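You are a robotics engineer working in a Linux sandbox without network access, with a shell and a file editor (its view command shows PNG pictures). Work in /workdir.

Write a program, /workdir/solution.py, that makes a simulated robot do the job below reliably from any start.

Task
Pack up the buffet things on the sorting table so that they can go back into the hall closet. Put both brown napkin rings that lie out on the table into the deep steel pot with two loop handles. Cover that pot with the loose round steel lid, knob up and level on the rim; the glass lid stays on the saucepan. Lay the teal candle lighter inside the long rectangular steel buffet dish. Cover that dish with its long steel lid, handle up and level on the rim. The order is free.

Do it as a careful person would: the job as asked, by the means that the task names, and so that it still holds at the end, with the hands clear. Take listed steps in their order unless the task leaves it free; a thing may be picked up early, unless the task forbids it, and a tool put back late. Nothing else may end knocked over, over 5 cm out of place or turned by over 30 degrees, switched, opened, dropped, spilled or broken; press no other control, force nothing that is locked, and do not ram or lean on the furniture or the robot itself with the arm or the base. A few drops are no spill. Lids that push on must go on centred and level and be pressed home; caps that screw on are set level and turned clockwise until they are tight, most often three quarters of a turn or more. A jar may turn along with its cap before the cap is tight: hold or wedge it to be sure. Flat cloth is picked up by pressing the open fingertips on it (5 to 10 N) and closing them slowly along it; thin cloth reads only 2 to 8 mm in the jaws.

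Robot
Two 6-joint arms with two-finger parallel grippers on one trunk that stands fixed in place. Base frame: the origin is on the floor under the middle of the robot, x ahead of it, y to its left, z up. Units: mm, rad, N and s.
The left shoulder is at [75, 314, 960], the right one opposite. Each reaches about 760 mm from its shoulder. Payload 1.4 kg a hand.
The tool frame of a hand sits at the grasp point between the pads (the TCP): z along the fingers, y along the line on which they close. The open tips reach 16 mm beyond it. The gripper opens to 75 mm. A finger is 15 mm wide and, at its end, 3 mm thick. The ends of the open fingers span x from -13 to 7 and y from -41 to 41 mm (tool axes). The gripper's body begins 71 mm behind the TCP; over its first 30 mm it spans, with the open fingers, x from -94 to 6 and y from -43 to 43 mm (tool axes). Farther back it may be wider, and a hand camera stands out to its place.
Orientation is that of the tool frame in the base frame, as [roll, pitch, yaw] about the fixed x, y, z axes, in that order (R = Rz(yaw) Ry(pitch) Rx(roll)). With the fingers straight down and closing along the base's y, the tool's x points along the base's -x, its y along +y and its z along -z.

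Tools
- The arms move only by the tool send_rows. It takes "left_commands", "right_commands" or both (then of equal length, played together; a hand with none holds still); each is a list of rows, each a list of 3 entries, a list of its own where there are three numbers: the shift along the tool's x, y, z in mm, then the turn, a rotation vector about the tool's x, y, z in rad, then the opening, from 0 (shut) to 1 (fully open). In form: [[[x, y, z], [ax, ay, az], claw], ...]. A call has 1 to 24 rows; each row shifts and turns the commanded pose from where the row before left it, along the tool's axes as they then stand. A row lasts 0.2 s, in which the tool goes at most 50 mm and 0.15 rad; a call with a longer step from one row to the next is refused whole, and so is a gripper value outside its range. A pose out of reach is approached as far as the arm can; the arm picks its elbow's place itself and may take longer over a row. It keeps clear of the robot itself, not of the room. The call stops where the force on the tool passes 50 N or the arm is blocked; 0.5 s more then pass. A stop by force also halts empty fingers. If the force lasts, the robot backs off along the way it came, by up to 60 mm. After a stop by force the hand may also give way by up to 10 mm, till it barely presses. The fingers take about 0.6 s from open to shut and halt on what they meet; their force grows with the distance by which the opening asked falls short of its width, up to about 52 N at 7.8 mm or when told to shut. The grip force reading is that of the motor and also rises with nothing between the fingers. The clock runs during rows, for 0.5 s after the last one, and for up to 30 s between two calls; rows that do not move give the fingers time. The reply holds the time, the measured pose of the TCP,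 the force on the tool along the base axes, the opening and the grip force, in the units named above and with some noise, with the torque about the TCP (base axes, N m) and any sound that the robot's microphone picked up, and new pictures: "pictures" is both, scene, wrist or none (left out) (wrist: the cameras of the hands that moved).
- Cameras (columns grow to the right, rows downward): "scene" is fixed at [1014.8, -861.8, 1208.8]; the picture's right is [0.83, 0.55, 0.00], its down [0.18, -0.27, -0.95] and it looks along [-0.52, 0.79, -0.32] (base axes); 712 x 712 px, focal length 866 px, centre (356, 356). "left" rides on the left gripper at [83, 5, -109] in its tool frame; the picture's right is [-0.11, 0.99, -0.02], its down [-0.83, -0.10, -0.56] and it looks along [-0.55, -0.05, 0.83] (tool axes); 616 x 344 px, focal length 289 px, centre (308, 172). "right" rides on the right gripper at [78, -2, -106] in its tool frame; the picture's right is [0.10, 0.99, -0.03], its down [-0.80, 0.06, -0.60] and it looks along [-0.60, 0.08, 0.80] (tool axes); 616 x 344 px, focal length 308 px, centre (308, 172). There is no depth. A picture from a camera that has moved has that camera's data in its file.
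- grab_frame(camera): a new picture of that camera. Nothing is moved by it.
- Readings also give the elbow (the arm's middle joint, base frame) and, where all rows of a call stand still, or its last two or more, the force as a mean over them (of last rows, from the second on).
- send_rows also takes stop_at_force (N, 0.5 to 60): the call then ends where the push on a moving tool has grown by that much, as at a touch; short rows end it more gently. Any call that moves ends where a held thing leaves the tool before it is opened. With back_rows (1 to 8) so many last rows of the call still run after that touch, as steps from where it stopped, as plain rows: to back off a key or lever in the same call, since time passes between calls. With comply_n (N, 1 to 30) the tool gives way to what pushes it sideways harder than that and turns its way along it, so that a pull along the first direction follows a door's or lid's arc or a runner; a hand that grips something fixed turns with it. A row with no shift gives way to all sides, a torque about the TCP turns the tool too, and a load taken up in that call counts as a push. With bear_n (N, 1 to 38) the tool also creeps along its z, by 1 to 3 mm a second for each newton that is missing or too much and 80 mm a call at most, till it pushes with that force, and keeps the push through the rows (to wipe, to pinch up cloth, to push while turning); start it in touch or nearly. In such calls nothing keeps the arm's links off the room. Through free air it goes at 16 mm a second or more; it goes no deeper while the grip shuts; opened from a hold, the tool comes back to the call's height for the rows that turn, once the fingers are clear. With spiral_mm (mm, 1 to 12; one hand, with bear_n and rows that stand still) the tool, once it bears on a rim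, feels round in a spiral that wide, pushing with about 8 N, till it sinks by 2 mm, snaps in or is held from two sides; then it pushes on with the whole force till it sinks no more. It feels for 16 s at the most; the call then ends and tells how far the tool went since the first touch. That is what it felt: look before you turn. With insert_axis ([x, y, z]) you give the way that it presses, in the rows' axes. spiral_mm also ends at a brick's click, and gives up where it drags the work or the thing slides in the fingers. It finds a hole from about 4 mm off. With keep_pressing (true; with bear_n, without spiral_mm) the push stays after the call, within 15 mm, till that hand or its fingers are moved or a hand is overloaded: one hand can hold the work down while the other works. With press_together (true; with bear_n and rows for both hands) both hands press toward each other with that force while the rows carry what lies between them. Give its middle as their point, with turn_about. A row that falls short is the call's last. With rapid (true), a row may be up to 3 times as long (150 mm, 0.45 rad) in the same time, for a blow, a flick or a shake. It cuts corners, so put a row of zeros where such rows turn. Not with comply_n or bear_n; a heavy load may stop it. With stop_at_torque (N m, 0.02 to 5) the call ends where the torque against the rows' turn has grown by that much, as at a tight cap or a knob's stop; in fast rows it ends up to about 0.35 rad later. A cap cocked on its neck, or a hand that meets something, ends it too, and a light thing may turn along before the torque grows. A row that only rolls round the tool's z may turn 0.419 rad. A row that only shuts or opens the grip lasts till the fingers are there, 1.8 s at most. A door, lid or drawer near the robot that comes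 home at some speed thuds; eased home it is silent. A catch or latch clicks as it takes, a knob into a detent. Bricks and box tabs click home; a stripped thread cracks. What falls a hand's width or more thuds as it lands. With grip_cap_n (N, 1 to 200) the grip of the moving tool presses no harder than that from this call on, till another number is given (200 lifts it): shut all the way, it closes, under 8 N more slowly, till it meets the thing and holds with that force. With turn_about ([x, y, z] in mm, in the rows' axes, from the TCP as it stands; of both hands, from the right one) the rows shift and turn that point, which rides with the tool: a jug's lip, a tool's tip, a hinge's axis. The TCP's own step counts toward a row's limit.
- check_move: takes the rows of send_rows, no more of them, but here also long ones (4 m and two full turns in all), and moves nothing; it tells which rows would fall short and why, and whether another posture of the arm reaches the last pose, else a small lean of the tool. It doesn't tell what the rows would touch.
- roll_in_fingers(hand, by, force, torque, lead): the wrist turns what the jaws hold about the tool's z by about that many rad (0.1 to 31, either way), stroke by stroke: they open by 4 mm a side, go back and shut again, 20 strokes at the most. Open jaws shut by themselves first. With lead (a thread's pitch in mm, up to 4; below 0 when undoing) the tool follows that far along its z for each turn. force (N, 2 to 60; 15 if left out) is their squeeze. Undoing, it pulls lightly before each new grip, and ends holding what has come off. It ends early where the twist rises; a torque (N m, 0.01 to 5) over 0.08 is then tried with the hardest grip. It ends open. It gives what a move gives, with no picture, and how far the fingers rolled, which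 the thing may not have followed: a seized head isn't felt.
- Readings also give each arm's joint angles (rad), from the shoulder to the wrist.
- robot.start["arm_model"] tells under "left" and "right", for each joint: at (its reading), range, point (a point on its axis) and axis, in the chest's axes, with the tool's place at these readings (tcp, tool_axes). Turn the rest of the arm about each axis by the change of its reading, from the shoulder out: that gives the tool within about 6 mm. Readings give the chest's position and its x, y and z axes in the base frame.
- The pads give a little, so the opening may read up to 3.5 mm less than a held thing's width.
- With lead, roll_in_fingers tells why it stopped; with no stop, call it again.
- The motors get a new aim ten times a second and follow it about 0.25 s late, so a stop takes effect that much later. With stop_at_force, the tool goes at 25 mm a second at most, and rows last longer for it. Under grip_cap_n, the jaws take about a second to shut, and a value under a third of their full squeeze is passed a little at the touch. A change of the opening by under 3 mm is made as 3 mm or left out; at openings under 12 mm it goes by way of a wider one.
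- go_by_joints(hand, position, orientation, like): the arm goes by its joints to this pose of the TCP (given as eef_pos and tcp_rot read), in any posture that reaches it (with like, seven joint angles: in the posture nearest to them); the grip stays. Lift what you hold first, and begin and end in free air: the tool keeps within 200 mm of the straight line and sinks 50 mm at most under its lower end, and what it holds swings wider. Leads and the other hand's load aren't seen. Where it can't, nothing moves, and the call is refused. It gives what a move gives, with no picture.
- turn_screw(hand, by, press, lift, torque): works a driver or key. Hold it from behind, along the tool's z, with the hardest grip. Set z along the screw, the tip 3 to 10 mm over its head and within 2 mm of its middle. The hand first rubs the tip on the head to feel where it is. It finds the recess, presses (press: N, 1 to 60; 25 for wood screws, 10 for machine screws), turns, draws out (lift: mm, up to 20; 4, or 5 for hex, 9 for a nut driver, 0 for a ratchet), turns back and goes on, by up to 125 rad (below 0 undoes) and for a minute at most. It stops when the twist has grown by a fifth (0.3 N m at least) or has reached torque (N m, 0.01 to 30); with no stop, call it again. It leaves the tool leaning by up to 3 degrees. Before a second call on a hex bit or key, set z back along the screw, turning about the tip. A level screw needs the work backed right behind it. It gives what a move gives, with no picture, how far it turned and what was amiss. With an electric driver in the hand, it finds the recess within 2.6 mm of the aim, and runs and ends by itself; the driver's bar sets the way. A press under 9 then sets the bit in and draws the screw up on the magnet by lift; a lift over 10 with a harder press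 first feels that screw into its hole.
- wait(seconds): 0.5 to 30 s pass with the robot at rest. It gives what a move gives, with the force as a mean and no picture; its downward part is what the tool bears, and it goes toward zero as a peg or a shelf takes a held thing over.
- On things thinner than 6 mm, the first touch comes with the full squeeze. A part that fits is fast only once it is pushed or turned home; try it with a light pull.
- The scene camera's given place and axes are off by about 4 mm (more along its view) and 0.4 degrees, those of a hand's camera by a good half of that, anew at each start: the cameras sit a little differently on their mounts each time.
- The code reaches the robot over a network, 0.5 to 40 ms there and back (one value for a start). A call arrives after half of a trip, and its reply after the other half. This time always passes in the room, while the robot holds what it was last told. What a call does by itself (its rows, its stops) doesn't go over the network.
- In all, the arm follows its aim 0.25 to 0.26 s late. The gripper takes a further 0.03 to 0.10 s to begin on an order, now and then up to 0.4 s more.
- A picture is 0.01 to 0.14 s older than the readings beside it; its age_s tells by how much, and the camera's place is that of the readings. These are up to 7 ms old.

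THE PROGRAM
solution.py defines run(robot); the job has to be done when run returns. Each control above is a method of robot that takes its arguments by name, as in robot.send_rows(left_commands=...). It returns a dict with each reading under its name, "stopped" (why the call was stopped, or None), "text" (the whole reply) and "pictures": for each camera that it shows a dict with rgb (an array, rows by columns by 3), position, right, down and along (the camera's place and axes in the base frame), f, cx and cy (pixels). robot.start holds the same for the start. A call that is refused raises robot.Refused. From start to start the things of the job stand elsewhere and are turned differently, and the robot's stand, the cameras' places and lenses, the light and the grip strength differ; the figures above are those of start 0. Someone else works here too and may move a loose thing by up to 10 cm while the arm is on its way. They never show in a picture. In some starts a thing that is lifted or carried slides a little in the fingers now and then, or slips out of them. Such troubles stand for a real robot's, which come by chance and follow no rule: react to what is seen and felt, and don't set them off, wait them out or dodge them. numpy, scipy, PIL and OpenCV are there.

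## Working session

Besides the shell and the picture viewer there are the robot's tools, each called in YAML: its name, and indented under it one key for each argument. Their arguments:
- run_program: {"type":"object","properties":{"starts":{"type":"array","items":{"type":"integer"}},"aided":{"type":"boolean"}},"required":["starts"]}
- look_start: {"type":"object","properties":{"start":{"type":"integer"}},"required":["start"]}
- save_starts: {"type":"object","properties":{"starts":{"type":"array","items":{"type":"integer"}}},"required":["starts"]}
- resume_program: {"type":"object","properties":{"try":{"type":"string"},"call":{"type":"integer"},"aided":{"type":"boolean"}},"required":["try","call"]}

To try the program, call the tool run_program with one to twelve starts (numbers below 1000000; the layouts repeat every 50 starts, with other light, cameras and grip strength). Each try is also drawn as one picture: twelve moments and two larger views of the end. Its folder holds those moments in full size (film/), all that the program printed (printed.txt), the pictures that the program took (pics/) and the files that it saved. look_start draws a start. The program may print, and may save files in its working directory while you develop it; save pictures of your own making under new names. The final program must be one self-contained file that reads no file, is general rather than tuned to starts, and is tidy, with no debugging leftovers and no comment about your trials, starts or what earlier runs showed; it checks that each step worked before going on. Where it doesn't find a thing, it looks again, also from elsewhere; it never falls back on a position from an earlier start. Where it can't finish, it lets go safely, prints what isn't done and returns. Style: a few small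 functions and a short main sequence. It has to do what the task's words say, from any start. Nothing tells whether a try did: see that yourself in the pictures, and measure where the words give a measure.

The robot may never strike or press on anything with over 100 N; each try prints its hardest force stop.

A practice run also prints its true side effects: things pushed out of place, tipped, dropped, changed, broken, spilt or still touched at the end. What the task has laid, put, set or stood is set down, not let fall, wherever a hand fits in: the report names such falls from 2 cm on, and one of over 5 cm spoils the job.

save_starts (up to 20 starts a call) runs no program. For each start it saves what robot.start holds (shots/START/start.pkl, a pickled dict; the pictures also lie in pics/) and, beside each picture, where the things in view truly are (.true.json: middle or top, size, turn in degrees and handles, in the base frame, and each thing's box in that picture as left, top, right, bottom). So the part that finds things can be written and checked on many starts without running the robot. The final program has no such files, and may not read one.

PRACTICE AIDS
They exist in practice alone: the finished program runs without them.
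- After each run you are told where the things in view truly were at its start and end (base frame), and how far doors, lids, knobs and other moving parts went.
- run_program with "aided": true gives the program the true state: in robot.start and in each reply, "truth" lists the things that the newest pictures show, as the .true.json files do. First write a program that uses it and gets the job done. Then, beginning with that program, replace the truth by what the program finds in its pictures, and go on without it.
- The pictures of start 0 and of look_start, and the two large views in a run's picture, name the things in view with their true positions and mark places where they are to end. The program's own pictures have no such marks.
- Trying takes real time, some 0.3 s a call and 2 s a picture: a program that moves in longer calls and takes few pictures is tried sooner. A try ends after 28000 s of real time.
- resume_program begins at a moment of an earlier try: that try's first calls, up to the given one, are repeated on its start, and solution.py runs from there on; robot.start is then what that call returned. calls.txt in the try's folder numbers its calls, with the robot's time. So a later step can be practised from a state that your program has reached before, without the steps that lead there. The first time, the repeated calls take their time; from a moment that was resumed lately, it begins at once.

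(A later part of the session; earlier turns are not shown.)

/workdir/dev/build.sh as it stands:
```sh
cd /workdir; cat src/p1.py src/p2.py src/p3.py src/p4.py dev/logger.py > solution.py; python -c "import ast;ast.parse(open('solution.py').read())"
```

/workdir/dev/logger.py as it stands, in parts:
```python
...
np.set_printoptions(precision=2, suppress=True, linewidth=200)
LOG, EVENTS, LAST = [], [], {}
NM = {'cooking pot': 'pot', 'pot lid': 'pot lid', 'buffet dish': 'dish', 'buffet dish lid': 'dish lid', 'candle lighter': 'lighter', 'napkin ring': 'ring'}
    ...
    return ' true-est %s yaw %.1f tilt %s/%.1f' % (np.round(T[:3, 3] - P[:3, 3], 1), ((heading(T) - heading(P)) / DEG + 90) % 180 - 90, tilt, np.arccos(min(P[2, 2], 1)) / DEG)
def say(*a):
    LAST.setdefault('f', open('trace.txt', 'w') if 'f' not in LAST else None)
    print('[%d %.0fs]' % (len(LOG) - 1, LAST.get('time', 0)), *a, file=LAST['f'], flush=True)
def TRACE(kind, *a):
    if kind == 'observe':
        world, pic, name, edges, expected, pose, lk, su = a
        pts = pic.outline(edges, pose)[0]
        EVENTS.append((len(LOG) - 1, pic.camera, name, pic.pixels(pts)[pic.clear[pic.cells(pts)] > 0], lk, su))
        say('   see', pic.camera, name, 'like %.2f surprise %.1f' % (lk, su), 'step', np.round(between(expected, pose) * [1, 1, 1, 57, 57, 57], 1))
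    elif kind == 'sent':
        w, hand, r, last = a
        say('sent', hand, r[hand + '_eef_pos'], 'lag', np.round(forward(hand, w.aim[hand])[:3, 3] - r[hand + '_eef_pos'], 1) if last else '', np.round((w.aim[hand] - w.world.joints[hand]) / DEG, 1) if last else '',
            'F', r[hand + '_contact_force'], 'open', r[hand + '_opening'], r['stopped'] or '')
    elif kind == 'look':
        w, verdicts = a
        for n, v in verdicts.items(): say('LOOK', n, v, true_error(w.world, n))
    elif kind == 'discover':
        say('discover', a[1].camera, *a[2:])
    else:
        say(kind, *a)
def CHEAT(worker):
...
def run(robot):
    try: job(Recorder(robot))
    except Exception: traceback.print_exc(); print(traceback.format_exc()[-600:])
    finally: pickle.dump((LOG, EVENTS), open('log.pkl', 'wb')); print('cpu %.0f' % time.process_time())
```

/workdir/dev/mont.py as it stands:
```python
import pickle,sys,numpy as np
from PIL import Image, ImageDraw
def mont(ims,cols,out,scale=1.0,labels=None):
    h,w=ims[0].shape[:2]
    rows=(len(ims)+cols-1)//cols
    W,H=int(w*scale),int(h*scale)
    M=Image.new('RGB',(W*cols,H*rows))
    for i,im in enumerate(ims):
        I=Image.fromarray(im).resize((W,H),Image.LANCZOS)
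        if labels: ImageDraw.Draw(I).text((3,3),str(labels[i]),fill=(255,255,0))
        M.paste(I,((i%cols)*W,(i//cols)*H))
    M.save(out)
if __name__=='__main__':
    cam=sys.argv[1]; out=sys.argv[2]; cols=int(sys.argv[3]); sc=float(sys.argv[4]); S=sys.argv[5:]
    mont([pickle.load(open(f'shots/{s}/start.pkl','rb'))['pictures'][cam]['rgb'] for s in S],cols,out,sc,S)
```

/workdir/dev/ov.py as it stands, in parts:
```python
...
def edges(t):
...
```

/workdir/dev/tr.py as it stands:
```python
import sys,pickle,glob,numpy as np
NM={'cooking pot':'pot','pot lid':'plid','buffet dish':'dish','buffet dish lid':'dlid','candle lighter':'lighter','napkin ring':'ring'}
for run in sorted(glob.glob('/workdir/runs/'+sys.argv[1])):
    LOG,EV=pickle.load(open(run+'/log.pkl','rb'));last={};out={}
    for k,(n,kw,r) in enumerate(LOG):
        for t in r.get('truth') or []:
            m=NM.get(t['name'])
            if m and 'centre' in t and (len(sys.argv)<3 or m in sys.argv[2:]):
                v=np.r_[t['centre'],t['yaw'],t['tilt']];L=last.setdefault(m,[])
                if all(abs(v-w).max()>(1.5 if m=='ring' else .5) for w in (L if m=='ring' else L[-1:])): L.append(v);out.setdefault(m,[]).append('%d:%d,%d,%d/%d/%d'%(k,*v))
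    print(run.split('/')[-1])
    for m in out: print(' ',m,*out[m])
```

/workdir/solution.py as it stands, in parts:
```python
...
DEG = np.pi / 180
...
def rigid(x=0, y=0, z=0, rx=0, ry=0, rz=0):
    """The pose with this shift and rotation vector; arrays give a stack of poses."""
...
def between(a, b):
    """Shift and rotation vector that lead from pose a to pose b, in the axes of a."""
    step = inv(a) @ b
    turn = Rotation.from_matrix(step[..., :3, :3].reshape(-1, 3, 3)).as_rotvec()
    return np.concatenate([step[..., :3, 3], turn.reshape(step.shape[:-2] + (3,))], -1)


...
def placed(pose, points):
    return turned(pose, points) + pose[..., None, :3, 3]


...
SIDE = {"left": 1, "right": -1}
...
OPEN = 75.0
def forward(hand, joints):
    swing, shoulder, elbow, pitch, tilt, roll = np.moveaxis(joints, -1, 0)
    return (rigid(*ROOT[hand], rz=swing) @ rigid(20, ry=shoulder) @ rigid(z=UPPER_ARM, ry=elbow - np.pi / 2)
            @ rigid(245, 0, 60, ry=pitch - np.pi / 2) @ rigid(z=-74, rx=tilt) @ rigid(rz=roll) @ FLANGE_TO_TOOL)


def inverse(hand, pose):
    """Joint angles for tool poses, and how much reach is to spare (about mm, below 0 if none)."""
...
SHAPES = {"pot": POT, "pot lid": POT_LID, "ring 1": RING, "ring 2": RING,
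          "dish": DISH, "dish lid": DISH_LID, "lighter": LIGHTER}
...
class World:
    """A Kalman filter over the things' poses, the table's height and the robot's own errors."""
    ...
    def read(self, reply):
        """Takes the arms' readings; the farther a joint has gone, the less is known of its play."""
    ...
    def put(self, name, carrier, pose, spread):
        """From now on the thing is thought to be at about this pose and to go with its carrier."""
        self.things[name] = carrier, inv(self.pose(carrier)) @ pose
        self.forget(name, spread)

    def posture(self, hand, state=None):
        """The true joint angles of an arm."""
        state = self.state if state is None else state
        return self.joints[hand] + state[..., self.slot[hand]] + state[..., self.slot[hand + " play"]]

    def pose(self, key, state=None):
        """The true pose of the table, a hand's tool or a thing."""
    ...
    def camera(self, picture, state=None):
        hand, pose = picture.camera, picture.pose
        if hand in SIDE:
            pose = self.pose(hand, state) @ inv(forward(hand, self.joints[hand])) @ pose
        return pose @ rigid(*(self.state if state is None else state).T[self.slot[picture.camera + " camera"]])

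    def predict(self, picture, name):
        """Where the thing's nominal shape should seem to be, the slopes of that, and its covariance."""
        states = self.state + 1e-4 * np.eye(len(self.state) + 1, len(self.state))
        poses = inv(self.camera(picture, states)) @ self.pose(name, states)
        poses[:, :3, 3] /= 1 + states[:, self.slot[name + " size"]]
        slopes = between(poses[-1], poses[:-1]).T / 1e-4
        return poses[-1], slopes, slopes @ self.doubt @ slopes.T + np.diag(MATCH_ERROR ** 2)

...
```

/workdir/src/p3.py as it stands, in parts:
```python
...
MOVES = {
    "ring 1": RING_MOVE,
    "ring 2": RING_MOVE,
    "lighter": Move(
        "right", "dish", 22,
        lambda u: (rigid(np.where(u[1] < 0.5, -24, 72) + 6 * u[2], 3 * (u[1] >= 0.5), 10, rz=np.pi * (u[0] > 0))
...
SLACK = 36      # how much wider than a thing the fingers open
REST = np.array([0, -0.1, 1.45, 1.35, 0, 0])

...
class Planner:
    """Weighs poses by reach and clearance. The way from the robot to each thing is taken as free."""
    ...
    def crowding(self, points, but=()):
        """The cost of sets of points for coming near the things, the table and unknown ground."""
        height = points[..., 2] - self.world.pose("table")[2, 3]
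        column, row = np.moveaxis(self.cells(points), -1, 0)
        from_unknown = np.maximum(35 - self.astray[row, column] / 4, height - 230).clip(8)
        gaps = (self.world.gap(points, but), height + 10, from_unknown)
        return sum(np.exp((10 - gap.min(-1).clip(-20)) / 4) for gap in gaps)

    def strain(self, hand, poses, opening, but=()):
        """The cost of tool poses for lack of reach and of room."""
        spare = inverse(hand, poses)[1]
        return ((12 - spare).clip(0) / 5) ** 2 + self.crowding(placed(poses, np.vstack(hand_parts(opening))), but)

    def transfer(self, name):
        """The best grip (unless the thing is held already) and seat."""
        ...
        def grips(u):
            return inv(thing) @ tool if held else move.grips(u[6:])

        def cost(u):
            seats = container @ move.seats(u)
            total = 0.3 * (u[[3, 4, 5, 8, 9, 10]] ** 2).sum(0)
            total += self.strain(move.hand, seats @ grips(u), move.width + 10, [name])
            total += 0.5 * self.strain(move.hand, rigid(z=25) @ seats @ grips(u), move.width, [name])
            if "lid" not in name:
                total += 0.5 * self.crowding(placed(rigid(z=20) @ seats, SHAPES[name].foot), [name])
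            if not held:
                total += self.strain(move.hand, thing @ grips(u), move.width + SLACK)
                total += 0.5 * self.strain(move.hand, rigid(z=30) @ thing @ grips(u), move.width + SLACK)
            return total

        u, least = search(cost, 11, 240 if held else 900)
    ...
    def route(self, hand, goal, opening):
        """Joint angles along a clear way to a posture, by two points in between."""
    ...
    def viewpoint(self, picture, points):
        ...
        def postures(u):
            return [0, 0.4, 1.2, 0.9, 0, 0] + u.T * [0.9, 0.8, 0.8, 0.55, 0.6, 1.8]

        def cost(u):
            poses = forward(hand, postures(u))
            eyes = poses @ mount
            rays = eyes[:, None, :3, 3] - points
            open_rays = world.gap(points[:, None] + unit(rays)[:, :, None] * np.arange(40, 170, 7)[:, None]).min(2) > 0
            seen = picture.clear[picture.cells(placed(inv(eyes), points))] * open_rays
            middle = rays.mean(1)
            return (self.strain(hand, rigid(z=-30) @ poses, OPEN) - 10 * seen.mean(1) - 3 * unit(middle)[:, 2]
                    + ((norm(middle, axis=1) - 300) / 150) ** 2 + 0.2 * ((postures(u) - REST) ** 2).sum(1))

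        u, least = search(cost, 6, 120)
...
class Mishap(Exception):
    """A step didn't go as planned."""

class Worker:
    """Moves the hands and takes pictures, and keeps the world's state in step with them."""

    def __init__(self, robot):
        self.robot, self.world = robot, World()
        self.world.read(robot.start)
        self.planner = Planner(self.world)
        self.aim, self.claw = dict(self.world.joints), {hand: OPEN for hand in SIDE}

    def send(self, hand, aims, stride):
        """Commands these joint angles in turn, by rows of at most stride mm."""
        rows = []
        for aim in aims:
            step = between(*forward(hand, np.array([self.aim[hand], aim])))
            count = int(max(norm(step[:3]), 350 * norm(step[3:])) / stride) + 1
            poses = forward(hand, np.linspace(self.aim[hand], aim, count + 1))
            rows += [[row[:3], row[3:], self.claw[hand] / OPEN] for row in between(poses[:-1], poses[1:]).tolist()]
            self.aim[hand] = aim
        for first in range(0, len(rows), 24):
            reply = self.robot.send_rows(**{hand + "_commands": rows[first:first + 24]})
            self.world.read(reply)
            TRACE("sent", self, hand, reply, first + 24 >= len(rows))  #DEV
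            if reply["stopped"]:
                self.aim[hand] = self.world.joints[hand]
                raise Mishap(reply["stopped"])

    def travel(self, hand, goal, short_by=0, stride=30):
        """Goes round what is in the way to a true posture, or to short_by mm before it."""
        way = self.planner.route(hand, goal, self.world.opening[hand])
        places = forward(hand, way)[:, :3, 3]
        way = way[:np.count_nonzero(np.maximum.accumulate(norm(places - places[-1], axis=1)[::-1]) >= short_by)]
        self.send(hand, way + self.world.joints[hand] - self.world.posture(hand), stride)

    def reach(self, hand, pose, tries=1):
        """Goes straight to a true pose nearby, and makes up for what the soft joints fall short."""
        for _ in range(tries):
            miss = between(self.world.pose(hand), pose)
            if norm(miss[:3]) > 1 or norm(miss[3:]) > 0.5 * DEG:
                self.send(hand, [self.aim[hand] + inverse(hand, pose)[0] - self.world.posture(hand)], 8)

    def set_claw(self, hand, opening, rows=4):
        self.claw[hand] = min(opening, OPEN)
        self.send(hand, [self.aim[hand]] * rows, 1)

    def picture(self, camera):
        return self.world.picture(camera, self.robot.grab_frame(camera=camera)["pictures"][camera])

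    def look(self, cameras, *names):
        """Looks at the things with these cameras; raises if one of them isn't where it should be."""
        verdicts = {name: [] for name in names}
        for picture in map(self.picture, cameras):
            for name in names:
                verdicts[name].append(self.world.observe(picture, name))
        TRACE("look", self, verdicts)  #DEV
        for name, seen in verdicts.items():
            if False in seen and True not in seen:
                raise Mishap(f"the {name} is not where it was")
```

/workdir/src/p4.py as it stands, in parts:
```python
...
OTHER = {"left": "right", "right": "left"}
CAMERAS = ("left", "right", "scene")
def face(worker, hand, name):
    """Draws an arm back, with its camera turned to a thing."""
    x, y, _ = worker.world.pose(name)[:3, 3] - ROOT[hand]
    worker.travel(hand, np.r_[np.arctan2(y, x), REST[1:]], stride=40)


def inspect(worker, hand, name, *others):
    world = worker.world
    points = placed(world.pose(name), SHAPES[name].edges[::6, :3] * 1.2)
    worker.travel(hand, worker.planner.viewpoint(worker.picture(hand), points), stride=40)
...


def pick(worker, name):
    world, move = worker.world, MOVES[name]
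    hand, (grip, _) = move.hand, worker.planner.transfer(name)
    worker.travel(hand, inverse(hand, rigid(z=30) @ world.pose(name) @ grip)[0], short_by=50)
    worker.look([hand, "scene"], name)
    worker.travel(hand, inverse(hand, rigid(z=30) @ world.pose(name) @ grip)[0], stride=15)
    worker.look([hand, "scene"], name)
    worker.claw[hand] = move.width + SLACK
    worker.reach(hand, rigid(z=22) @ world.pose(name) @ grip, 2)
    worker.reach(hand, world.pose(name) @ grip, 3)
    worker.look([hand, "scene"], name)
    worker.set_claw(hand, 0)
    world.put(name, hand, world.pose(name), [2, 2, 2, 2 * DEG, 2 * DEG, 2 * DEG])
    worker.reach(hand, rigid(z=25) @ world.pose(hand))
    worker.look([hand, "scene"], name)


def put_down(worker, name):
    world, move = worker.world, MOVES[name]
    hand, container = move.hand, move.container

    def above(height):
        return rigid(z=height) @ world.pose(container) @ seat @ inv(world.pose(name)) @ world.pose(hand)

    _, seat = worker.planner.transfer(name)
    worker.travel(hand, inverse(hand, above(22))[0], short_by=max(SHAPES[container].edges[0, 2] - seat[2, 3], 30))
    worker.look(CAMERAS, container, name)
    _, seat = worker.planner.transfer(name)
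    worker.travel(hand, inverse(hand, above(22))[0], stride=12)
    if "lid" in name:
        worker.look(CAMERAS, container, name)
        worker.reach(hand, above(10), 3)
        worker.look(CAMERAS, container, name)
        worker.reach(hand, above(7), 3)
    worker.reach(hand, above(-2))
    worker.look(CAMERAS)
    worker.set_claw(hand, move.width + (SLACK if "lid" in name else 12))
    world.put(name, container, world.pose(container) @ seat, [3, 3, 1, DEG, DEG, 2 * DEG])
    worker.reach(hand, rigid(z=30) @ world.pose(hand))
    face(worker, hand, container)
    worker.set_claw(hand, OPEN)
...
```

```bash
cd /workdir && python - <<'EOF'
s=open('src/p3.py').read()
a=s.index('class Worker');b=s.index('    def picture(self, camera):')
s=s[:a]+'''class Worker:
    """Moves the hands and takes pictures, and keeps the world's state in step with them."""
    FRICTION = np.array([0.22, 0.55, 0.35, 0.28, 0.35, 0.32]) * DEG

    def __init__(self, robot):
        self.robot, self.world = robot, World()
        self.world.read(robot.start)
        self.planner = Planner(self.world)
        self.aim, self.claw = dict(self.world.joints), dict.fromkeys(SIDE, OPEN)
        self.lead = dict.fromkeys(SIDE, 0)

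    def send(self, hand, aims):
        """Commands these joint angles, a row for each."""
        poses = forward(hand, np.array([self.aim[hand], *aims]))
        rows = [[row[:3], row[3:], self.claw[hand] / OPEN] for row in between(poses[:-1], poses[1:]).tolist()]
        self.aim[hand] = aims[-1]
        for first in range(0, len(rows), 24):
            reply = self.robot.send_rows(**{hand + "_commands": rows[first:first + 24]})
            self.world.read(reply)
            TRACE("sent", self, hand, reply, first + 24 >= len(rows))  #DEV
            if reply["stopped"]:
                self.aim[hand], self.lead[hand] = self.world.joints[hand], 0
                raise Mishap(reply["stopped"])

    def follow(self, hand, way, stride):
        """Goes through true postures by stride mm a row; the aim leads by what friction takes."""
        way = np.array([self.world.posture(hand), *way])
        steps = between(forward(hand, way[:-1]), forward(hand, way[1:]))
        gone = np.r_[0, np.maximum(norm(steps[:, :3], axis=1), 320 * norm(steps[:, 3:], axis=1)).cumsum()]
        paces = np.r_[0, 0.3, 0.6, np.ones(int(gone[-1] / stride)), 0.5, 0.2].cumsum()
        way = np.array([np.interp(paces / paces[-1] * gone[-1], gone, angles) for angles in way.T]).T
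        aims = [self.aim[hand]]
        for step in np.diff(way, axis=0):
            lead = (self.lead[hand] + (3 * step).clip(-0.007, 0.007)).clip(-self.FRICTION, self.FRICTION)
            aims.append(aims[-1] + step + lead - self.lead[hand])
            self.lead[hand] = lead
        self.send(hand, aims[1:])
        TRACE("  miss", np.round(self.world.pose(hand)[:3, 3] - forward(hand, way[-1])[:3, 3], 1), np.round((self.world.posture(hand) - way[-1]) / DEG, 1), "of %.0f" % gone[-1])  #DEV

    def travel(self, hand, goal, stride=36, short_by=0):
        """Goes round what is in the way to a true posture, or to short_by mm before it."""
        way = self.planner.route(hand, goal, self.world.opening[hand])
        places = forward(hand, way)[:, :3, 3]
        to_go = np.maximum.accumulate(norm(places - places[-1], axis=1)[::-1])[::-1]
        self.follow(hand, way[to_go >= short_by], stride)

    def reach(self, hand, pose, within=np.inf):
        """Goes straight to a true pose nearby, and again if the soft joints end too far off."""
        for _ in range(3):
            self.follow(hand, [inverse(hand, pose)[0]], 9)
            if norm(between(self.world.pose(hand), pose)[:3]) < within:
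                break

    def set_claw(self, hand, opening):
        self.claw[hand] = opening
        self.send(hand, [self.aim[hand]] * 3)

'''+s[b:]
s=s.replace('''                total += 0.5 * self.strain(move.hand, rigid(z=30) @ thing @ grips(u), move.width + SLACK)
''','''                total += 0.5 * self.strain(move.hand, rigid(z=30) @ thing @ grips(u), move.width + SLACK)
                total += self.crowding(placed(thing @ grips(u), LINE_OF_SIGHT), [name])
''').replace('''REST = np.array([0, -0.1, 1.45, 1.35, 0, 0])''','''REST = np.array([0, -0.2, 1.6, 1.4, 0, 0])
LINE_OF_SIGHT = np.linspace([20, 0, -27], [82, 0, -108], 12)''')
s=s.replace('''+ 0.2 * ((postures(u) - REST) ** 2).sum(1))''','''+ 0.2 * ((postures(u) - REST) ** 2).sum(1)
                    + (world.pose("table")[2, 3] + 200 - poses[:, 2, 3]).clip(0))''')
open('src/p3.py','w').write(s)
s=open('src/p4.py').read()
a=s.index('def pick(');
s=s[:a]+'''def pick(worker, name):
    world, move = worker.world, MOVES[name]
    hand, (grip, _) = move.hand, worker.planner.transfer(name)
    worker.travel(hand, inverse(hand, rigid(z=30) @ world.pose(name) @ grip)[0], short_by=50)
    worker.look([hand, "scene"], name)
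    worker.travel(hand, inverse(hand, rigid(z=30) @ world.pose(name) @ grip)[0], stride=18)
    worker.look([hand], name)
    worker.claw[hand] = move.width + SLACK
    worker.reach(hand, rigid(z=24) @ world.pose(name) @ grip, within=4)
    worker.reach(hand, world.pose(name) @ grip, within=2.5)
    worker.look([hand], name)
    worker.set_claw(hand, 0)
    world.put(name, hand, world.pose(name), np.array([2, 2, 2, 2 * DEG, 2 * DEG, 2 * DEG]) * (3 if "ring" in name else 1))
    worker.reach(hand, rigid(z=35) @ world.pose(hand), within=15)
    worker.look([hand, "scene"], name)


def put_down(worker, name):
    world, move = worker.world, MOVES[name]
    hand, container = move.hand, move.container

    def above(height):
        return rigid(z=height) @ world.pose(container) @ seat @ inv(world.pose(name)) @ world.pose(hand)

    _, seat = worker.planner.transfer(name)
    worker.travel(hand, inverse(hand, above(22))[0], 25, short_by=max(SHAPES[container].edges[0, 2] - seat[2, 3], 30))
    worker.look(CAMERAS, container, name)
    _, seat = worker.planner.transfer(name)
    worker.travel(hand, inverse(hand, above(22))[0], 12)
    if "lid" in name:
        worker.look(CAMERAS, container, name)
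        worker.reach(hand, above(10), within=2.5)
    worker.reach(hand, above(-2))
    if name == "pot lid":
        turns = np.linspace(0, 6 * np.pi, 48)
        radius = np.interp(turns, [0, np.pi, 3 * np.pi, 6 * np.pi], [0, 5, 5, 0])
        spiral = rigid(radius * np.cos(turns), radius * np.sin(turns), -np.minimum(10 * turns, 10)) @ above(0)
        worker.follow(hand, inverse(hand, spiral)[0], 2.5)
    worker.look([OTHER[hand]], *[name] * ("lid" in name))
    worker.set_claw(hand, move.width + (SLACK if "lid" in name else 14))
    world.put(name, container, world.pose(container) @ seat, np.array([2, 2, 2, DEG, DEG, DEG]) * (1 if "lid" in name else 4))
    worker.reach(hand, rigid(z=35) @ world.pose(hand))
    face(worker, hand, container)
    worker.claw[hand] = OPEN
    inspect(worker, hand, name)
    worker.look([OTHER[hand], "scene"], name)


def run(robot):
    worker = Worker(robot)
    world = worker.world
    for hand in SIDE:
        worker.follow(hand, [inverse(hand, rigid(-30, 0, 120) @ world.pose(hand))[0], REST], 36)
    for name in MOVES:
        move = MOVES[name]
        for attempt in range(3):
            try:
                CHEAT(worker)
                face(worker, OTHER[move.hand], move.container)
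                if world.things[name][0] != move.hand:
                    if name in ("ring 1", "lighter"):
                        inspect(worker, move.hand, move.container)
                    inspect(worker, move.hand, name)
                    pick(worker, name)
                put_down(worker, name)
                break
            except Mishap as mishap:
                print("MISHAP", len(LOG), name, mishap)
                if world.things[name][0] == move.container:
                    break
                if world.things[name][0] == move.hand and "is not" in str(mishap):
                    continue
                worker.set_claw(move.hand, move.width + SLACK)
                worker.reach(move.hand, rigid(z=35) @ world.pose(move.hand))
                world.things.pop(name)
                worker.travel(move.hand, REST)
                worker.set_claw(move.hand, OPEN)
        worker.travel(move.hand, REST)
'''
open('src/p4.py','w').write(s)
s=open('dev/logger.py').read()
s=s.replace("lk, su))\n","lk, su))\n        DATA.append(dict(call=len(LOG) - 1, name=name, edges=edges, expected=expected, pose=pose, doubt=world.predict(pic, name)[2], clear=cv2.imencode('.png', pic.clear)[1], off=true_off(world, name), carrier=world.things[name][0], camera=world.camera(pic)))\n")
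s=s.replace("LOG, EVENTS, LAST = [], [], {}","LOG, EVENTS, DATA, LAST = [], [], [], {}")
s=s.replace("def say(","""def true_off(world, name):
    c = LAST.get('T', {}).get(name[:4] if name[:4] == 'ring' else name)
    return min(norm(t[0][:2, 3] - world.pose(name)[:2, 3]) + (t[1] % 180 > 45) * (t[1] < 135) * 20 for t in c) if c else -1
def say(""")
s=s.replace("print('cpu","pickle.dump(DATA, open('data.pkl', 'wb')); print('cpu")
open('dev/logger.py','w').write(s)
open('dev/cheat.py','w').write('''
SURE = 0.2
_observe = World.observe
def _obs(self, picture, name):
    global SURE
    SURE = 2 if self.things[name][0] == 'table' and true_off(self, name) > 18 else 0.2
    return _observe(self, picture, name)
World.observe = _obs
''')
EOF
sh dev/build.sh; cat dev/cheat.py >> solution.py
```

```text
(no output)
```

run_program:
  starts: [52,53,54,57]
  aided: true

```text
start 52: the program ran to its end; ended at 277 s after 217 calls; force stops 0; side effects: none; picture: runs/006_start52/film.png
truly, at the start (base frame, mm): napkin ring middle [521.0, 232.0, 818.0], turned 51.0 degrees; napkin ring middle [592.0, 255.0, 818.0], turned 91.0 degrees; pot lid middle [592.0, 421.0, 830.0], turned 94.0 degrees; cooking pot middle [531.0, 108.0, 865.0], turned -2.0 degrees; candle lighter middle [532.0, -227.0, 814.0], turned 162.0 degrees; buffet dish lid middle [509.0, -457.0, 842.0], turned 74.0 degrees; buffet dish middle [524.0, -90.0, 836.0], turned -5.0 degrees; lighter safety catch middle [559.0, -250.0, 826.0], slid to 0.0 (shut 0.0, open 8.0); lighter trigger middle [569.0, -231.0, 814.0], slid to -0.0 (shut 0.0, open 8.0); battery middle [737.0, 271.0, 815.0], turned -95.0 degrees; battery middle [734.0, 243.0, 815.0], turned -95.0 degrees; battery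 middle [732.0, 216.0, 815.0], turned -95.0 degrees; small tray middle [733.0, 228.0, 810.0], turned -95.0 degrees; battery middle [730.0, 189.0, 815.0], turned -95.0 degrees; medicine bottle middle [754.0, -377.0, 872.0], turned -151.0 degrees; lid middle [754.0, -377.0, 933.0], turned -151.0 degrees
truly, at the end (base frame, mm): pot lid middle [532.0, 106.0, 951.0], turned 22.0 degrees; cooking pot middle [532.0, 108.0, 865.0], turned -2.0 degrees; buffet dish lid middle [523.0, -90.0, 907.0], turned 175.0 degrees; buffet dish middle [524.0, -90.0, 836.0], turned -5.0 degrees
truly, parts that move: lighter safety catch slides from 0 (shut) to 8 (open) mm: 0 at the start, 0 to 0 on the way, 0 at the end; lighter trigger slides from 0 (shut) to 8 (open) mm: -0 at the start, -0 to -0 on the way, -0 at the end; battery tester button slides from 0 (shut) to 8 (open) mm: -0 at the start, -0 to -0 on the way, -0 at the end; meter pointer turns from 0 (shut) to 70 (open) degrees: 0 at the start, 0 to 0 on the way, 0 at the end; flashlight switch slides from 0 (shut) to 12 (open) mm: 0 at the start, 0 to 0 on the way, 0 at the end; kitchen scale tare button slides from 0 (shut) to 2 (open) mm: -0 at the start, -0 to -0 on the way, -0 at the end; hundred watt bulb carton lid turns from 0 (shut) to 160 (open) degrees: 0.8 at the start, 0.8 to 0.8 on the way, 0.8 at the end
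MISHAP 82 ring 2 the ring 2 is not where it was
cpu 24

start 53: the program ran to its end; ended at 277 s after 219 calls; force stops 0; side effects: none; picture: runs/006_start53/film.png
truly, at the start (base frame, mm): napkin ring middle [495.0, 283.0, 816.0], turned 56.0 degrees; napkin ring middle [589.0, 295.0, 816.0], turned 117.0 degrees; pot lid middle [501.0, 456.0, 828.0], turned 44.0 degrees; cooking pot middle [561.0, 140.0, 863.0], turned 10.0 degrees; candle lighter middle [573.0, -201.0, 812.0], turned 0.0 degrees; buffet dish lid middle [572.0, -420.0, 841.0], turned 100.0 degrees; buffet dish middle [572.0, -47.0, 835.0], turned 2.0 degrees; sticky label middle [551.0, -670.0, 805.0], turned -88.0 degrees; kitchen scale tare button middle [738.0, -571.0, 821.0], slid to -0.0 (shut 0.0, open 2.0); label board middle [552.0, -717.0, 804.0], turned -88.0 degrees
truly, at the end (base frame, mm): pot lid middle [569.0, 138.0, 950.0], turned 53.0 degrees; cooking pot middle [565.0, 137.0, 863.0], turned 10.0 degrees; buffet dish lid middle [573.0, -45.0, 906.0], turned -178.0 degrees; buffet dish middle [572.0, -47.0, 835.0], turned 2.0 degrees
truly, parts that move: kitchen scale tare button slides from 0 (shut) to 2 (open) mm: -0 at the start, -0 to -0 on the way, -0 at the end; lighter safety catch slides from 0 (shut) to 8 (open) mm: 0 at the start, 0 to 0 on the way, 0 at the end; lighter trigger slides from 0 (shut) to 8 (open) mm: -0 at the start, -0 to -0 on the way, -0 at the end; battery tester button slides from 0 (shut) to 8 (open) mm: -0 at the start, -0 to -0 on the way, -0 at the end; flashlight switch slides from 0 (shut) to 12 (open) mm: 0 at the start, 0 to 0 on the way, 0 at the end; meter pointer turns from 0 (shut) to 70 (open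) degrees: 0 at the start, 0 to 0 on the way, 0 at the end
MISHAP 82 ring 2 the ring 2 is not where it was
cpu 25

start 54: the program ran to its end; ended at 336 s after 264 calls; force stops 0; side effects: none; picture: runs/006_start54/film.png
truly, at the start (base frame, mm): napkin ring middle [479.0, 270.0, 824.0], turned -108.0 degrees; napkin ring middle [640.0, 305.0, 824.0], turned 24.0 degrees; pot lid middle [497.0, 427.0, 835.0], turned -16.0 degrees; cooking pot middle [555.0, 134.0, 870.0], turned 19.0 degrees; candle lighter middle [608.0, -219.0, 819.0], turned -14.0 degrees; buffet dish lid middle [668.0, -362.0, 847.0], turned 5.0 degrees; buffet dish middle [614.0, -49.0, 841.0], turned 6.0 degrees; lighter trigger middle [570.0, -218.0, 819.0], slid to -0.0 (shut 0.0, open 8.0); medicine bottle middle [604.0, 590.0, 877.0], turned -28.0 degrees; lid middle [604.0, 590.0, 938.0], turned -28.0 degrees; battery middle [752.0, 346.0, 820.0], turned -84.0 degrees; battery middle [755.0, 319.0, 820.0], turned -84.0 degrees; battery middle [758.0, 292.0, 820.0], turned -84.0 degrees; small tray middle [756.0, 304.0, 815.0], turned -84.0 degrees; battery middle [761.0, 262.0, 820.0], turned -84.0 degrees; meter pointer middle [749.0, 188.0, 824.0], turned to 0.0 degrees (shut 0.0, open 70.0)
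truly, at the end (base frame, mm): pot lid middle [562.0, 130.0, 956.0], turned -150.0 degrees; cooking pot middle [555.0, 134.0, 870.0], turned 19.0 degrees; candle lighter middle [608.0, -219.0, 819.0], turned -14.0 degrees; buffet dish lid middle [612.0, -50.0, 912.0], turned 6.0 degrees; buffet dish middle [614.0, -49.0, 841.0], turned 6.0 degrees; lighter safety catch middle [579.0, -199.0, 831.0], slid to 0.0 (shut 0.0, open 8.0); lighter trigger middle [570.0, -218.0, 819.0], slid to -0.0 (shut 0.0, open 8.0); lid middle [604.0, 590.0, 938.0], turned -28.0 degrees
truly, parts that move: lighter trigger slides from 0 (shut) to 8 (open) mm: -0 at the start, -0 to -0 on the way, -0 at the end; meter pointer turns from 0 (shut) to 70 (open) degrees: 0 at the start, 0 to 0 on the way, 0 at the end; lighter safety catch slides from 0 (shut) to 8 (open) mm: 0 at the start, 0 to 0 on the way, 0 at the end; battery tester button slides from 0 (shut) to 8 (open) mm: -0 at the start, -0 to -0 on the way, -0 at the end; table lamp switch slides from 0 (shut) to 14 (open) mm: 0 at the start, 0 to 0 on the way, 0 at the end; kitchen scale tare button slides from 0 (shut) to 2 (open) mm: -0 at the start, -0 to -0 on the way, -0 at the end; spray bottle trigger turns from 0 (shut) to 20 (open) degrees: -0 at the start, -0 to -0 on the way, -0 at the end; flashlight switch slides from 0 (shut) to 12 (open) mm: 0 at the start, 0 to 0 on the way, 0 at the end
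MISHAP 63 ring 2 the ring 2 is not where it was
MISHAP 126 lighter the lighter is not where it was
MISHAP 146 lighter the lighter is not where it was
MISHAP 166 lighter the lighter is not where it was
cpu 31

start 57: the program ran to its end; ended at 310 s after 242 calls; force stops 0; side effects: none; picture: runs/006_start57/film.png
truly, at the start (base frame, mm): napkin ring middle [439.0, 209.0, 810.0], turned -26.0 degrees; napkin ring middle [497.0, 280.0, 810.0], turned -31.0 degrees; pot lid middle [553.0, 478.0, 822.0], turned -147.0 degrees; cooking pot middle [531.0, 96.0, 857.0], turned 1.0 degrees; candle lighter middle [483.0, -236.0, 806.0], turned 2.0 degrees; buffet dish lid middle [513.0, -389.0, 834.0], turned 15.0 degrees; buffet dish middle [539.0, -105.0, 828.0], turned 0.0 degrees; lighter trigger middle [446.0, -245.0, 805.0], slid to -0.0 (shut 0.0, open 8.0); box of gauze pads middle [557.0, -578.0, 848.0], turned -61.0 degrees; battery middle [717.0, 273.0, 807.0], turned -90.0 degrees; battery middle [717.0, 246.0, 807.0], turned -90.0 degrees; small tray middle [717.0, 231.0, 802.0], turned -90.0 degrees; battery middle [717.0, 219.0, 807.0], turned -90.0 degrees; battery middle [717.0, 191.0, 807.0], turned -90.0 degrees; battery tester middle [702.0, 90.0, 840.0], turned -91.0 degrees; battery tester button middle [699.0, 58.0, 891.0], slid to -0.0 (shut 0.0, open 8.0)
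truly, at the end (base frame, mm): pot lid middle [540.0, 95.0, 943.0], turned 179.0 degrees; cooking pot middle [537.0, 97.0, 857.0], turned 0.0 degrees; candle lighter middle [483.0, -236.0, 806.0], turned 2.0 degrees; buffet dish lid middle [542.0, -100.0, 899.0], turned 0.0 degrees; buffet dish middle [546.0, -101.0, 828.0], turned 0.0 degrees; lighter safety catch middle [450.0, -224.0, 818.0], slid to 0.0 (shut 0.0, open 8.0); lighter trigger middle [446.0, -245.0, 805.0], slid to -0.0 (shut 0.0, open 8.0)
truly, parts that move: lighter trigger slides from 0 (shut) to 8 (open) mm: -0 at the start, -0 to -0 on the way, -0 at the end; battery tester button slides from 0 (shut) to 8 (open) mm: -0 at the start, -0 to -0 on the way, -0 at the end; lighter safety catch slides from 0 (shut) to 8 (open) mm: 0 at the start, 0 to 0 on the way, 0 at the end; flashlight switch slides from 0 (shut) to 12 (open) mm: 0 at the start, 0 to 0 on the way, 0 at the end; kitchen scale tare button slides from 0 (shut) to 2 (open) mm: -0 at the start, -0 to -0 on the way, -0 at the end
MISHAP 83 ring 2 the ring 2 is not where it was
MISHAP 103 lighter the lighter is not where it was
MISHAP 125 lighter the lighter is not where it was
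MISHAP 147 lighter the lighter is not where it was
cpu 28
```

```bash
cd /workdir; ls runs | tail -6; python dev/tr.py '006_*' pot plid dish | cut -c1-420; grep -h -E "lighter" runs/006_start54/trace.txt runs/006_start57/trace.txt | grep -E "LOOK|see" | tr -s ' ' | cut -c1-120 | sed -n '1,200p' | grep -B3 -E "\[False|False\]" | head -40
```

```text
004_start68
005_start66
006_start52
006_start53
006_start54
006_start57
006_start52
  plid 0:592,421,830/94/0 190:593,420,830/94/0 191:590,419,860/94/1 194:514,142,991/21/1 198:531,106,971/23/0 202:528,107,954/22/1 203:532,106,961/22/0 204:527,108,953/23/1 205:531,106,952/22/0 206:532,105,952/22/1 207:533,105,952/23/1 209:532,106,951/22/2
  pot 0:531,108,865/-2/0 206:532,108,865/-2/0
  dish 0:524,-90,836/-5/0
006_start53
  plid 0:501,456,828/44/0 16:520,408,828/44/0 17:522,404,828/44/0 18:523,401,828/44/0 19:526,395,828/44/0 192:526,392,828/44/0 193:519,391,852/44/2 196:548,166,983/19/1 200:558,137,968/53/1 204:562,138,951/53/1 205:562,139,951/53/0 206:562,140,954/53/0 207:561,140,951/53/1 208:571,139,950/52/2 209:570,138,950/53/1 211:569,138,950/53/2
  pot 0:561,140,863/10/0 76:561,139,863/10/0 208:564,137,863/10/0 209:565,137,863/10/0
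  dish 0:572,-47,835/2/0
006_start54
  plid 0:497,427,835/-16/0 236:496,426,835/-16/0 237:493,425,861/-16/1 240:462,249,1017/-106/3 241:535,168,992/-125/1 245:555,137,974/-149/1 249:558,132,957/-149/0 250:553,134,958/-150/1 251:559,132,970/-149/1 252:555,133,958/-149/1 253:562,130,957/-149/2 254:562,130,957/-150/1 256:562,130,956/-150/3
  pot 0:555,134,870/19/0
  dish 0:614,-49,841/6/0
006_start57
  plid 0:553,478,822/-147/0 217:553,477,822/-147/0 218:548,475,840/-147/2 221:506,125,984/-178/0 225:529,94,959/179/0 229:531,96,948/179/1 230:535,95,943/179/2 231:539,96,943/178/2 232:540,95,943/179/2
  pot 0:531,96,857/1/0 230:531,97,857/0/0 231:536,97,857/0/0 232:537,97,857/0/0
  dish 0:539,-105,828/0/0 101:540,-104,828/0/0 123:546,-101,828/0/0
[120 154s] LOOK lighter [True] true-est [ 4.1 0. -3.3] yaw -0.6 tilt 0/0.0
[123 158s] LOOK lighter [None, None] true-est [ 4.1 0. -3.3] yaw -0.6 tilt 0/0.0
[125 162s] see right lighter like 0.06 surprise 8.3 step [ 4.6 7.1 5.4 0.7 -1. 0.6]
[125 162s] LOOK lighter [False] true-est [ 4.1 0. -3.3] yaw -0.6 tilt 0/0.0
--
[142 178s] see right lighter like 0.84 surprise 0.3 step [ 1.7 0.2 0.4 0. -0.1 -0.1]
[142 178s] LOOK lighter [True] true-est [-3.8 1.7 -3.4] yaw -0.3 tilt 0/0.0
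[144 182s] see right lighter like 0.00 surprise 0.1 step [ 0.3 -0.6 -0.2 -0.1 0. -0. ]
[145 182s] LOOK lighter [False, None] true-est [-3.8 1.7 -3.4] yaw -0.3 tilt 0/0.0
--
[162 200s] see right lighter like 0.86 surprise 0.2 step [ 0.4 -1.3 0.8 -0.1 -0. 0. ]
[162 200s] LOOK lighter [True] true-est [-3.5 1.4 -3.4] yaw -0.7 tilt 0/0.0
[164 205s] see right lighter like 0.00 surprise 0.2 step [ 0.1 1.2 -0.2 0.1 -0. -0.1]
[165 205s] LOOK lighter [False, None] true-est [-3.5 1.4 -3.4] yaw -0.7 tilt 0/0.0
--
[99 131s] see right lighter like 0.48 surprise 3.9 step [-6.9 2.4 -4.7 0.3 1. 0.2]
[100 131s] LOOK lighter [True, None] true-est [7.8 0.3 1. ] yaw 0.6 tilt 0/0.0
[102 136s] see right lighter like 0.16 surprise 9.6 step [-8.1 1.3 -7. 0.2 1.3 -0. ]
[102 136s] LOOK lighter [False] true-est [7.8 0.3 1. ] yaw 0.6 tilt 0/0.0
--
[121 156s] see right lighter like 0.25 surprise 4.0 step [-5.5 3.1 -1.7 0.4 0.5 0.2]
[122 156s] LOOK lighter [True, None] true-est [8.7 0.6 0.4] yaw 0.6 tilt 0/0.0
[124 161s] see right lighter like 0.15 surprise 8.0 step [-7.1 0.9 -6.6 0.1 1.2 0.2]
[124 161s] LOOK lighter [False] true-est [8.7 0.6 0.4] yaw 0.6 tilt 0/0.0
--
[143 181s] see right lighter like 0.29 surprise 10.6 step [-8.9 4.6 -3.9 0.6 1. 0.4]
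[144 181s] LOOK lighter [True, None] true-est [12.9 1.5 0.2] yaw 1.0 tilt 0/0.0
[146 186s] see right lighter like 0.17 surprise 8.0 step [-7.9 -0.3 -6. -0. 1.1 -0.1]
[146 186s] LOOK lighter [False] true-est [12.9 1.5 0.2] yaw 1.0 tilt 0/0.0
```

```bash
cd /workdir && tail -62 runs/006_start54/trace.txt | grep -v route | tr -s ' ' | cut -c1-150
```

```text
[235 291s] see left pot lid like 0.46 surprise 1.0 step [ 0.2 0.5 -0.3 0.3 0. 0.1]
[235 291s] LOOK pot lid [True] true-est [ 4.3 2.5 -3.9] yaw -0.3 tilt 0/0.0
[236 293s] sent left [497.3, 420.7, 856.0] lag [-2.1 -1.4 -4.5] [-0.2 0.6 0.1 0.2 0.1 0.1] F [-2.4, 0.0, 2.5] open 32.2 
[237 295s] sent left [494.5, 418.9, 882.9] lag [ 3.4 0.9 14.9] [-0. -1.4 -1.1 0.7 0.2 -0. ] F [-1.2, 0.4, -4.2] open 32.2 
[237 295s] miss [-2.9 -1.8 -8.1] [-0.2 0.8 0.4 0.1 -0. 0.1] of 35
[238 295s] see left pot lid like 0.35 surprise 0.5 step [-1.5 -0.1 0.1 0.2 0.4 -0. ]
[239 295s] see scene pot lid like 0.65 surprise 1.1 step [ 0.8 0.8 -0.5 -0.1 -0.2 0.1]
[239 295s] LOOK pot lid [True, True] true-est [ 4.8 1.8 -4.3] yaw -0.3 tilt 1/1.5
[239 295s] transfer pot lid [-0.8 -0.72 0.81 -0.1 -0.03 -0.03 -0.04 -0.5 -0.02 -0.01 -0.05] 0.008092073381239353
[240 300s] sent left [455.7, 245.4, 1039.5] lag F [-4.3, 1.3, -4.3] open 32.2 
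[241 302s] sent left [529.2, 164.7, 1016.1] lag [ 3.5 -2.8 5.7] [-0.3 0.2 -1.3 -0.1 0.1 -0.2] F [2.1, -1.1, 0.2] open 32.2 
[241 302s] miss [-4.4 0.8 0.7] [ 0. -0.4 0.4 0.7 -0.3 -0.4] of 654
[242 302s] see left pot lid like 0.22 surprise 0.6 step [ 0.2 -0.3 -0.2 0.1 -0.1 -0. ]
[243 302s] see right pot like 0.52 surprise 1.6 step [-1.1 5.2 1.3 0.3 0.1 0.3]
[243 302s] see right pot lid like 0.60 surprise 0.2 step [-0.5 0.7 0.5 -0. 0.1 -0.1]
[244 302s] see scene pot like 0.59 surprise 0.2 step [ 0.1 0. 0.2 0. -0. 0. ]
[244 302s] see scene pot lid like 0.53 surprise 1.0 step [-0.3 -1.3 -0.7 -0.3 -0.2 0.1]
[244 302s] LOOK pot [None, True, True] true-est [ 4.2 1.6 -3.4] yaw 5.3 tilt 0/0.0
[244 302s] LOOK pot lid [True, True, True] true-est [ 5.4 2.8 -4. ] yaw 0.1 tilt 1/0.1
[244 302s] transfer pot lid [-0.91 0.13 -0.11 0.08 -0.02 -0.11 -0.14 1. -0.17 -0.05 -0.05] 0.020438189294263526
[245 307s] sent left [550.5, 136.7, 998.1] lag [ 4.5 -4. 6. ] [-0.3 0.5 -1.9 -0.1 0.2 0.5] F [-1.9, 1.2, -1.7] open 32.2 
[245 307s] miss [-0.8 2.3 -0.4] [-0. -0.3 0.5 -0. 0.7 0. ] of 212
[246 307s] see left pot lid like 0.17 surprise 0.4 step [ 0.1 0.1 -0.1 0.2 0.1 -0. ]
[247 307s] see right pot like 0.48 surprise 0.0 step [ 0. -0. 0.1 -0. -0. 0. ]
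[247 307s] see right pot lid like 0.60 surprise 0.6 step [ 0.1 -0.7 -0.1 -0.3 -0.1 0. ]
[248 307s] see scene pot like 0.51 surprise 0.3 step [-0.1 -0.1 0.1 0.1 -0.1 0. ]
[248 307s] see scene pot lid like 0.51 surprise 0.5 step [-0.4 0.3 0.1 -0.1 0.1 -0. ]
[248 307s] LOOK pot [None, True, True] true-est [ 4.3 1.5 -3.3] yaw 5.3 tilt 0/0.0
[248 307s] LOOK pot lid [False, True, True] true-est [ 5.2 1. -3.8] yaw 0.3 tilt 1/0.9
[249 309s] sent left [553.6, 131.8, 982.5] lag [ 1.7 -3. 16.9] [-0.1 -1.3 -1. -0.1 -0.5 0.2] F [8.1, -2.5, 2.0] open 32.2 
[249 309s] miss [ 2.4 -2.3 -4. ] [-0.1 0.7 -0.2 -0.6 -0.1 0.3] of 12
[250 311s] sent left [549.1, 135.4, 982.4] lag [ 2.9 0.4 20. ] [ 0.2 -1.4 -1.5 0.2 -0.2 -0.3] F [-5.8, 1.0, -5.8] open 32.2 
[250 311s] miss [-2.1 1.3 -4. ] [ 0.1 0.1 0.5 0.2 -0. -0.2] of 5
[251 312s] sent left [553.6, 133.2, 994.8] lag [ 3.6 -1.5 16.8] [ 0. -1.2 -1. -0.5 -0.2 0.1] F [3.9, -0.4, -0.6] open 32.2 
[251 312s] miss [ 2.5 -1. 8.2] [-0. -0.2 -1.2 0.2 0.1 0.1] of 5
[252 314s] sent left [550.2, 134.5, 981.9] lag [ 3.4 -0.9 5.2] [ 0.1 0.3 -1.3 0.2 -0.4 -0.2] F [-3.7, 0.8, -2.0] open 32.2 
[252 314s] miss [-0.8 0.2 7.3] [ 0. -1.4 1. -0.7 -0. 0. ] of 20
[253 319s] sent left [556.3, 129.3, 980.5] lag F [3.9, -1.3, 3.2] open 32.2 
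[254 322s] sent left [557.7, 131.9, 980.4] lag [ -2.8 2.7 -11.3] [0.1 1. 0.2 0.8 0.4 0. ] F [1.6, -1.2, 4.7] open 32.2 
[254 322s] miss [ 6.7 -2.5 13.7] [ 0.1 -0.3 -1.9 -0.3 -0.5 -0.2] of 79
[255 322s] see right pot lid like 0.56 surprise 1.1 step [ 0.4 -0.4 -0.6 -0.5 -0.1 -0.1]
[255 322s] LOOK pot lid [True] true-est [ 3.3 0.6 -2.7] yaw -0.1 tilt 1/2.3
[256 324s] sent left [557.8, 131.5, 980.9] lag [ -2.9 3.1 -11.8] [0.1 0.9 0.5 0.6 0.3 0. ] F [2.1, -0.4, -0.3] open 69.2 
[257 325s] sent left [556.3, 133.3, 1002.4] lag [ 0.2 0.8 -2.1] [ 0. 1.2 -1.9 1.4 0.2 0.1] F [-11.1, 2.2, -4.7] open 69.2 
[257 325s] miss [ -1.6 1.6 -13.2] [ 0.1 0.3 2. -0.6 0.1 -0.1] of 35
[258 328s] sent left [291.9, 223.2, 1081.3] lag [-4. -1. 1.6] [-0.5 0. -0.6 1.2 0.2 0.8] F [2.8, -0.3, 2.9] open 69.2 
[258 328s] miss [1.4 1.1 2.9] [ 0.2 0.1 -0.7 0.2 0.2 -0.3] of 312
[259 328s] viewpoint left [-0.61 -0.66 0.37 0.58 0.52 -0.51] -11.345583497149615
[260 332s] sent left [371.6, 206.0, 1123.9] lag [-0.4 -1. 3.4] [-0.4 0.4 -1.1 0.8 0.4 0.1] F [-2.0, 2.1, -4.3] open 75.1 
[260 332s] miss [ 0.7 -2.1 -3.7] [-0.1 0.8 -0.2 0.3 -0.2 0.1] of 361
[261 332s] see left pot lid like 0.70 surprise 5.9 step [-3.9 6.8 5.7 2.1 1.1 0.1]
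[261 332s] LOOK pot lid [True] true-est [ 9.8 -1.9 -0.1] yaw -0.4 tilt 3/1.3
[262 332s] see right pot lid like 0.65 surprise 15.3 step [-1.8 5.3 4.8 0.5 0.5 -0. ]
[263 332s] see scene pot lid like 0.66 surprise 4.2 step [-1.5 1. 0.2 0.2 -0.2 -0. ]
[263 332s] LOOK pot lid [True, True] true-est [ 4.3 1.3 -4.2] yaw -0.4 tilt 3/2.1
[264 336s] sent left [303.4, 300.6, 1079.5] lag [-0.3 -1.1 2.5] [-0.1 0.5 -1.1 0.9 -0.1 0.6] F [0.1, -0.6, -3.0] open 75.1 
[264 336s] miss [ 0.3 -0.2 0.9] [ 0.1 -0.2 -0. -0.1 -0.2 0.2] of 454
```

```bash
cd /workdir && python dev/v.py 006_start54 120 122 125 144 63 246 006_start57 99 102 124 83 006_start52 82 006_start53 82
```

```text
(no output)
```

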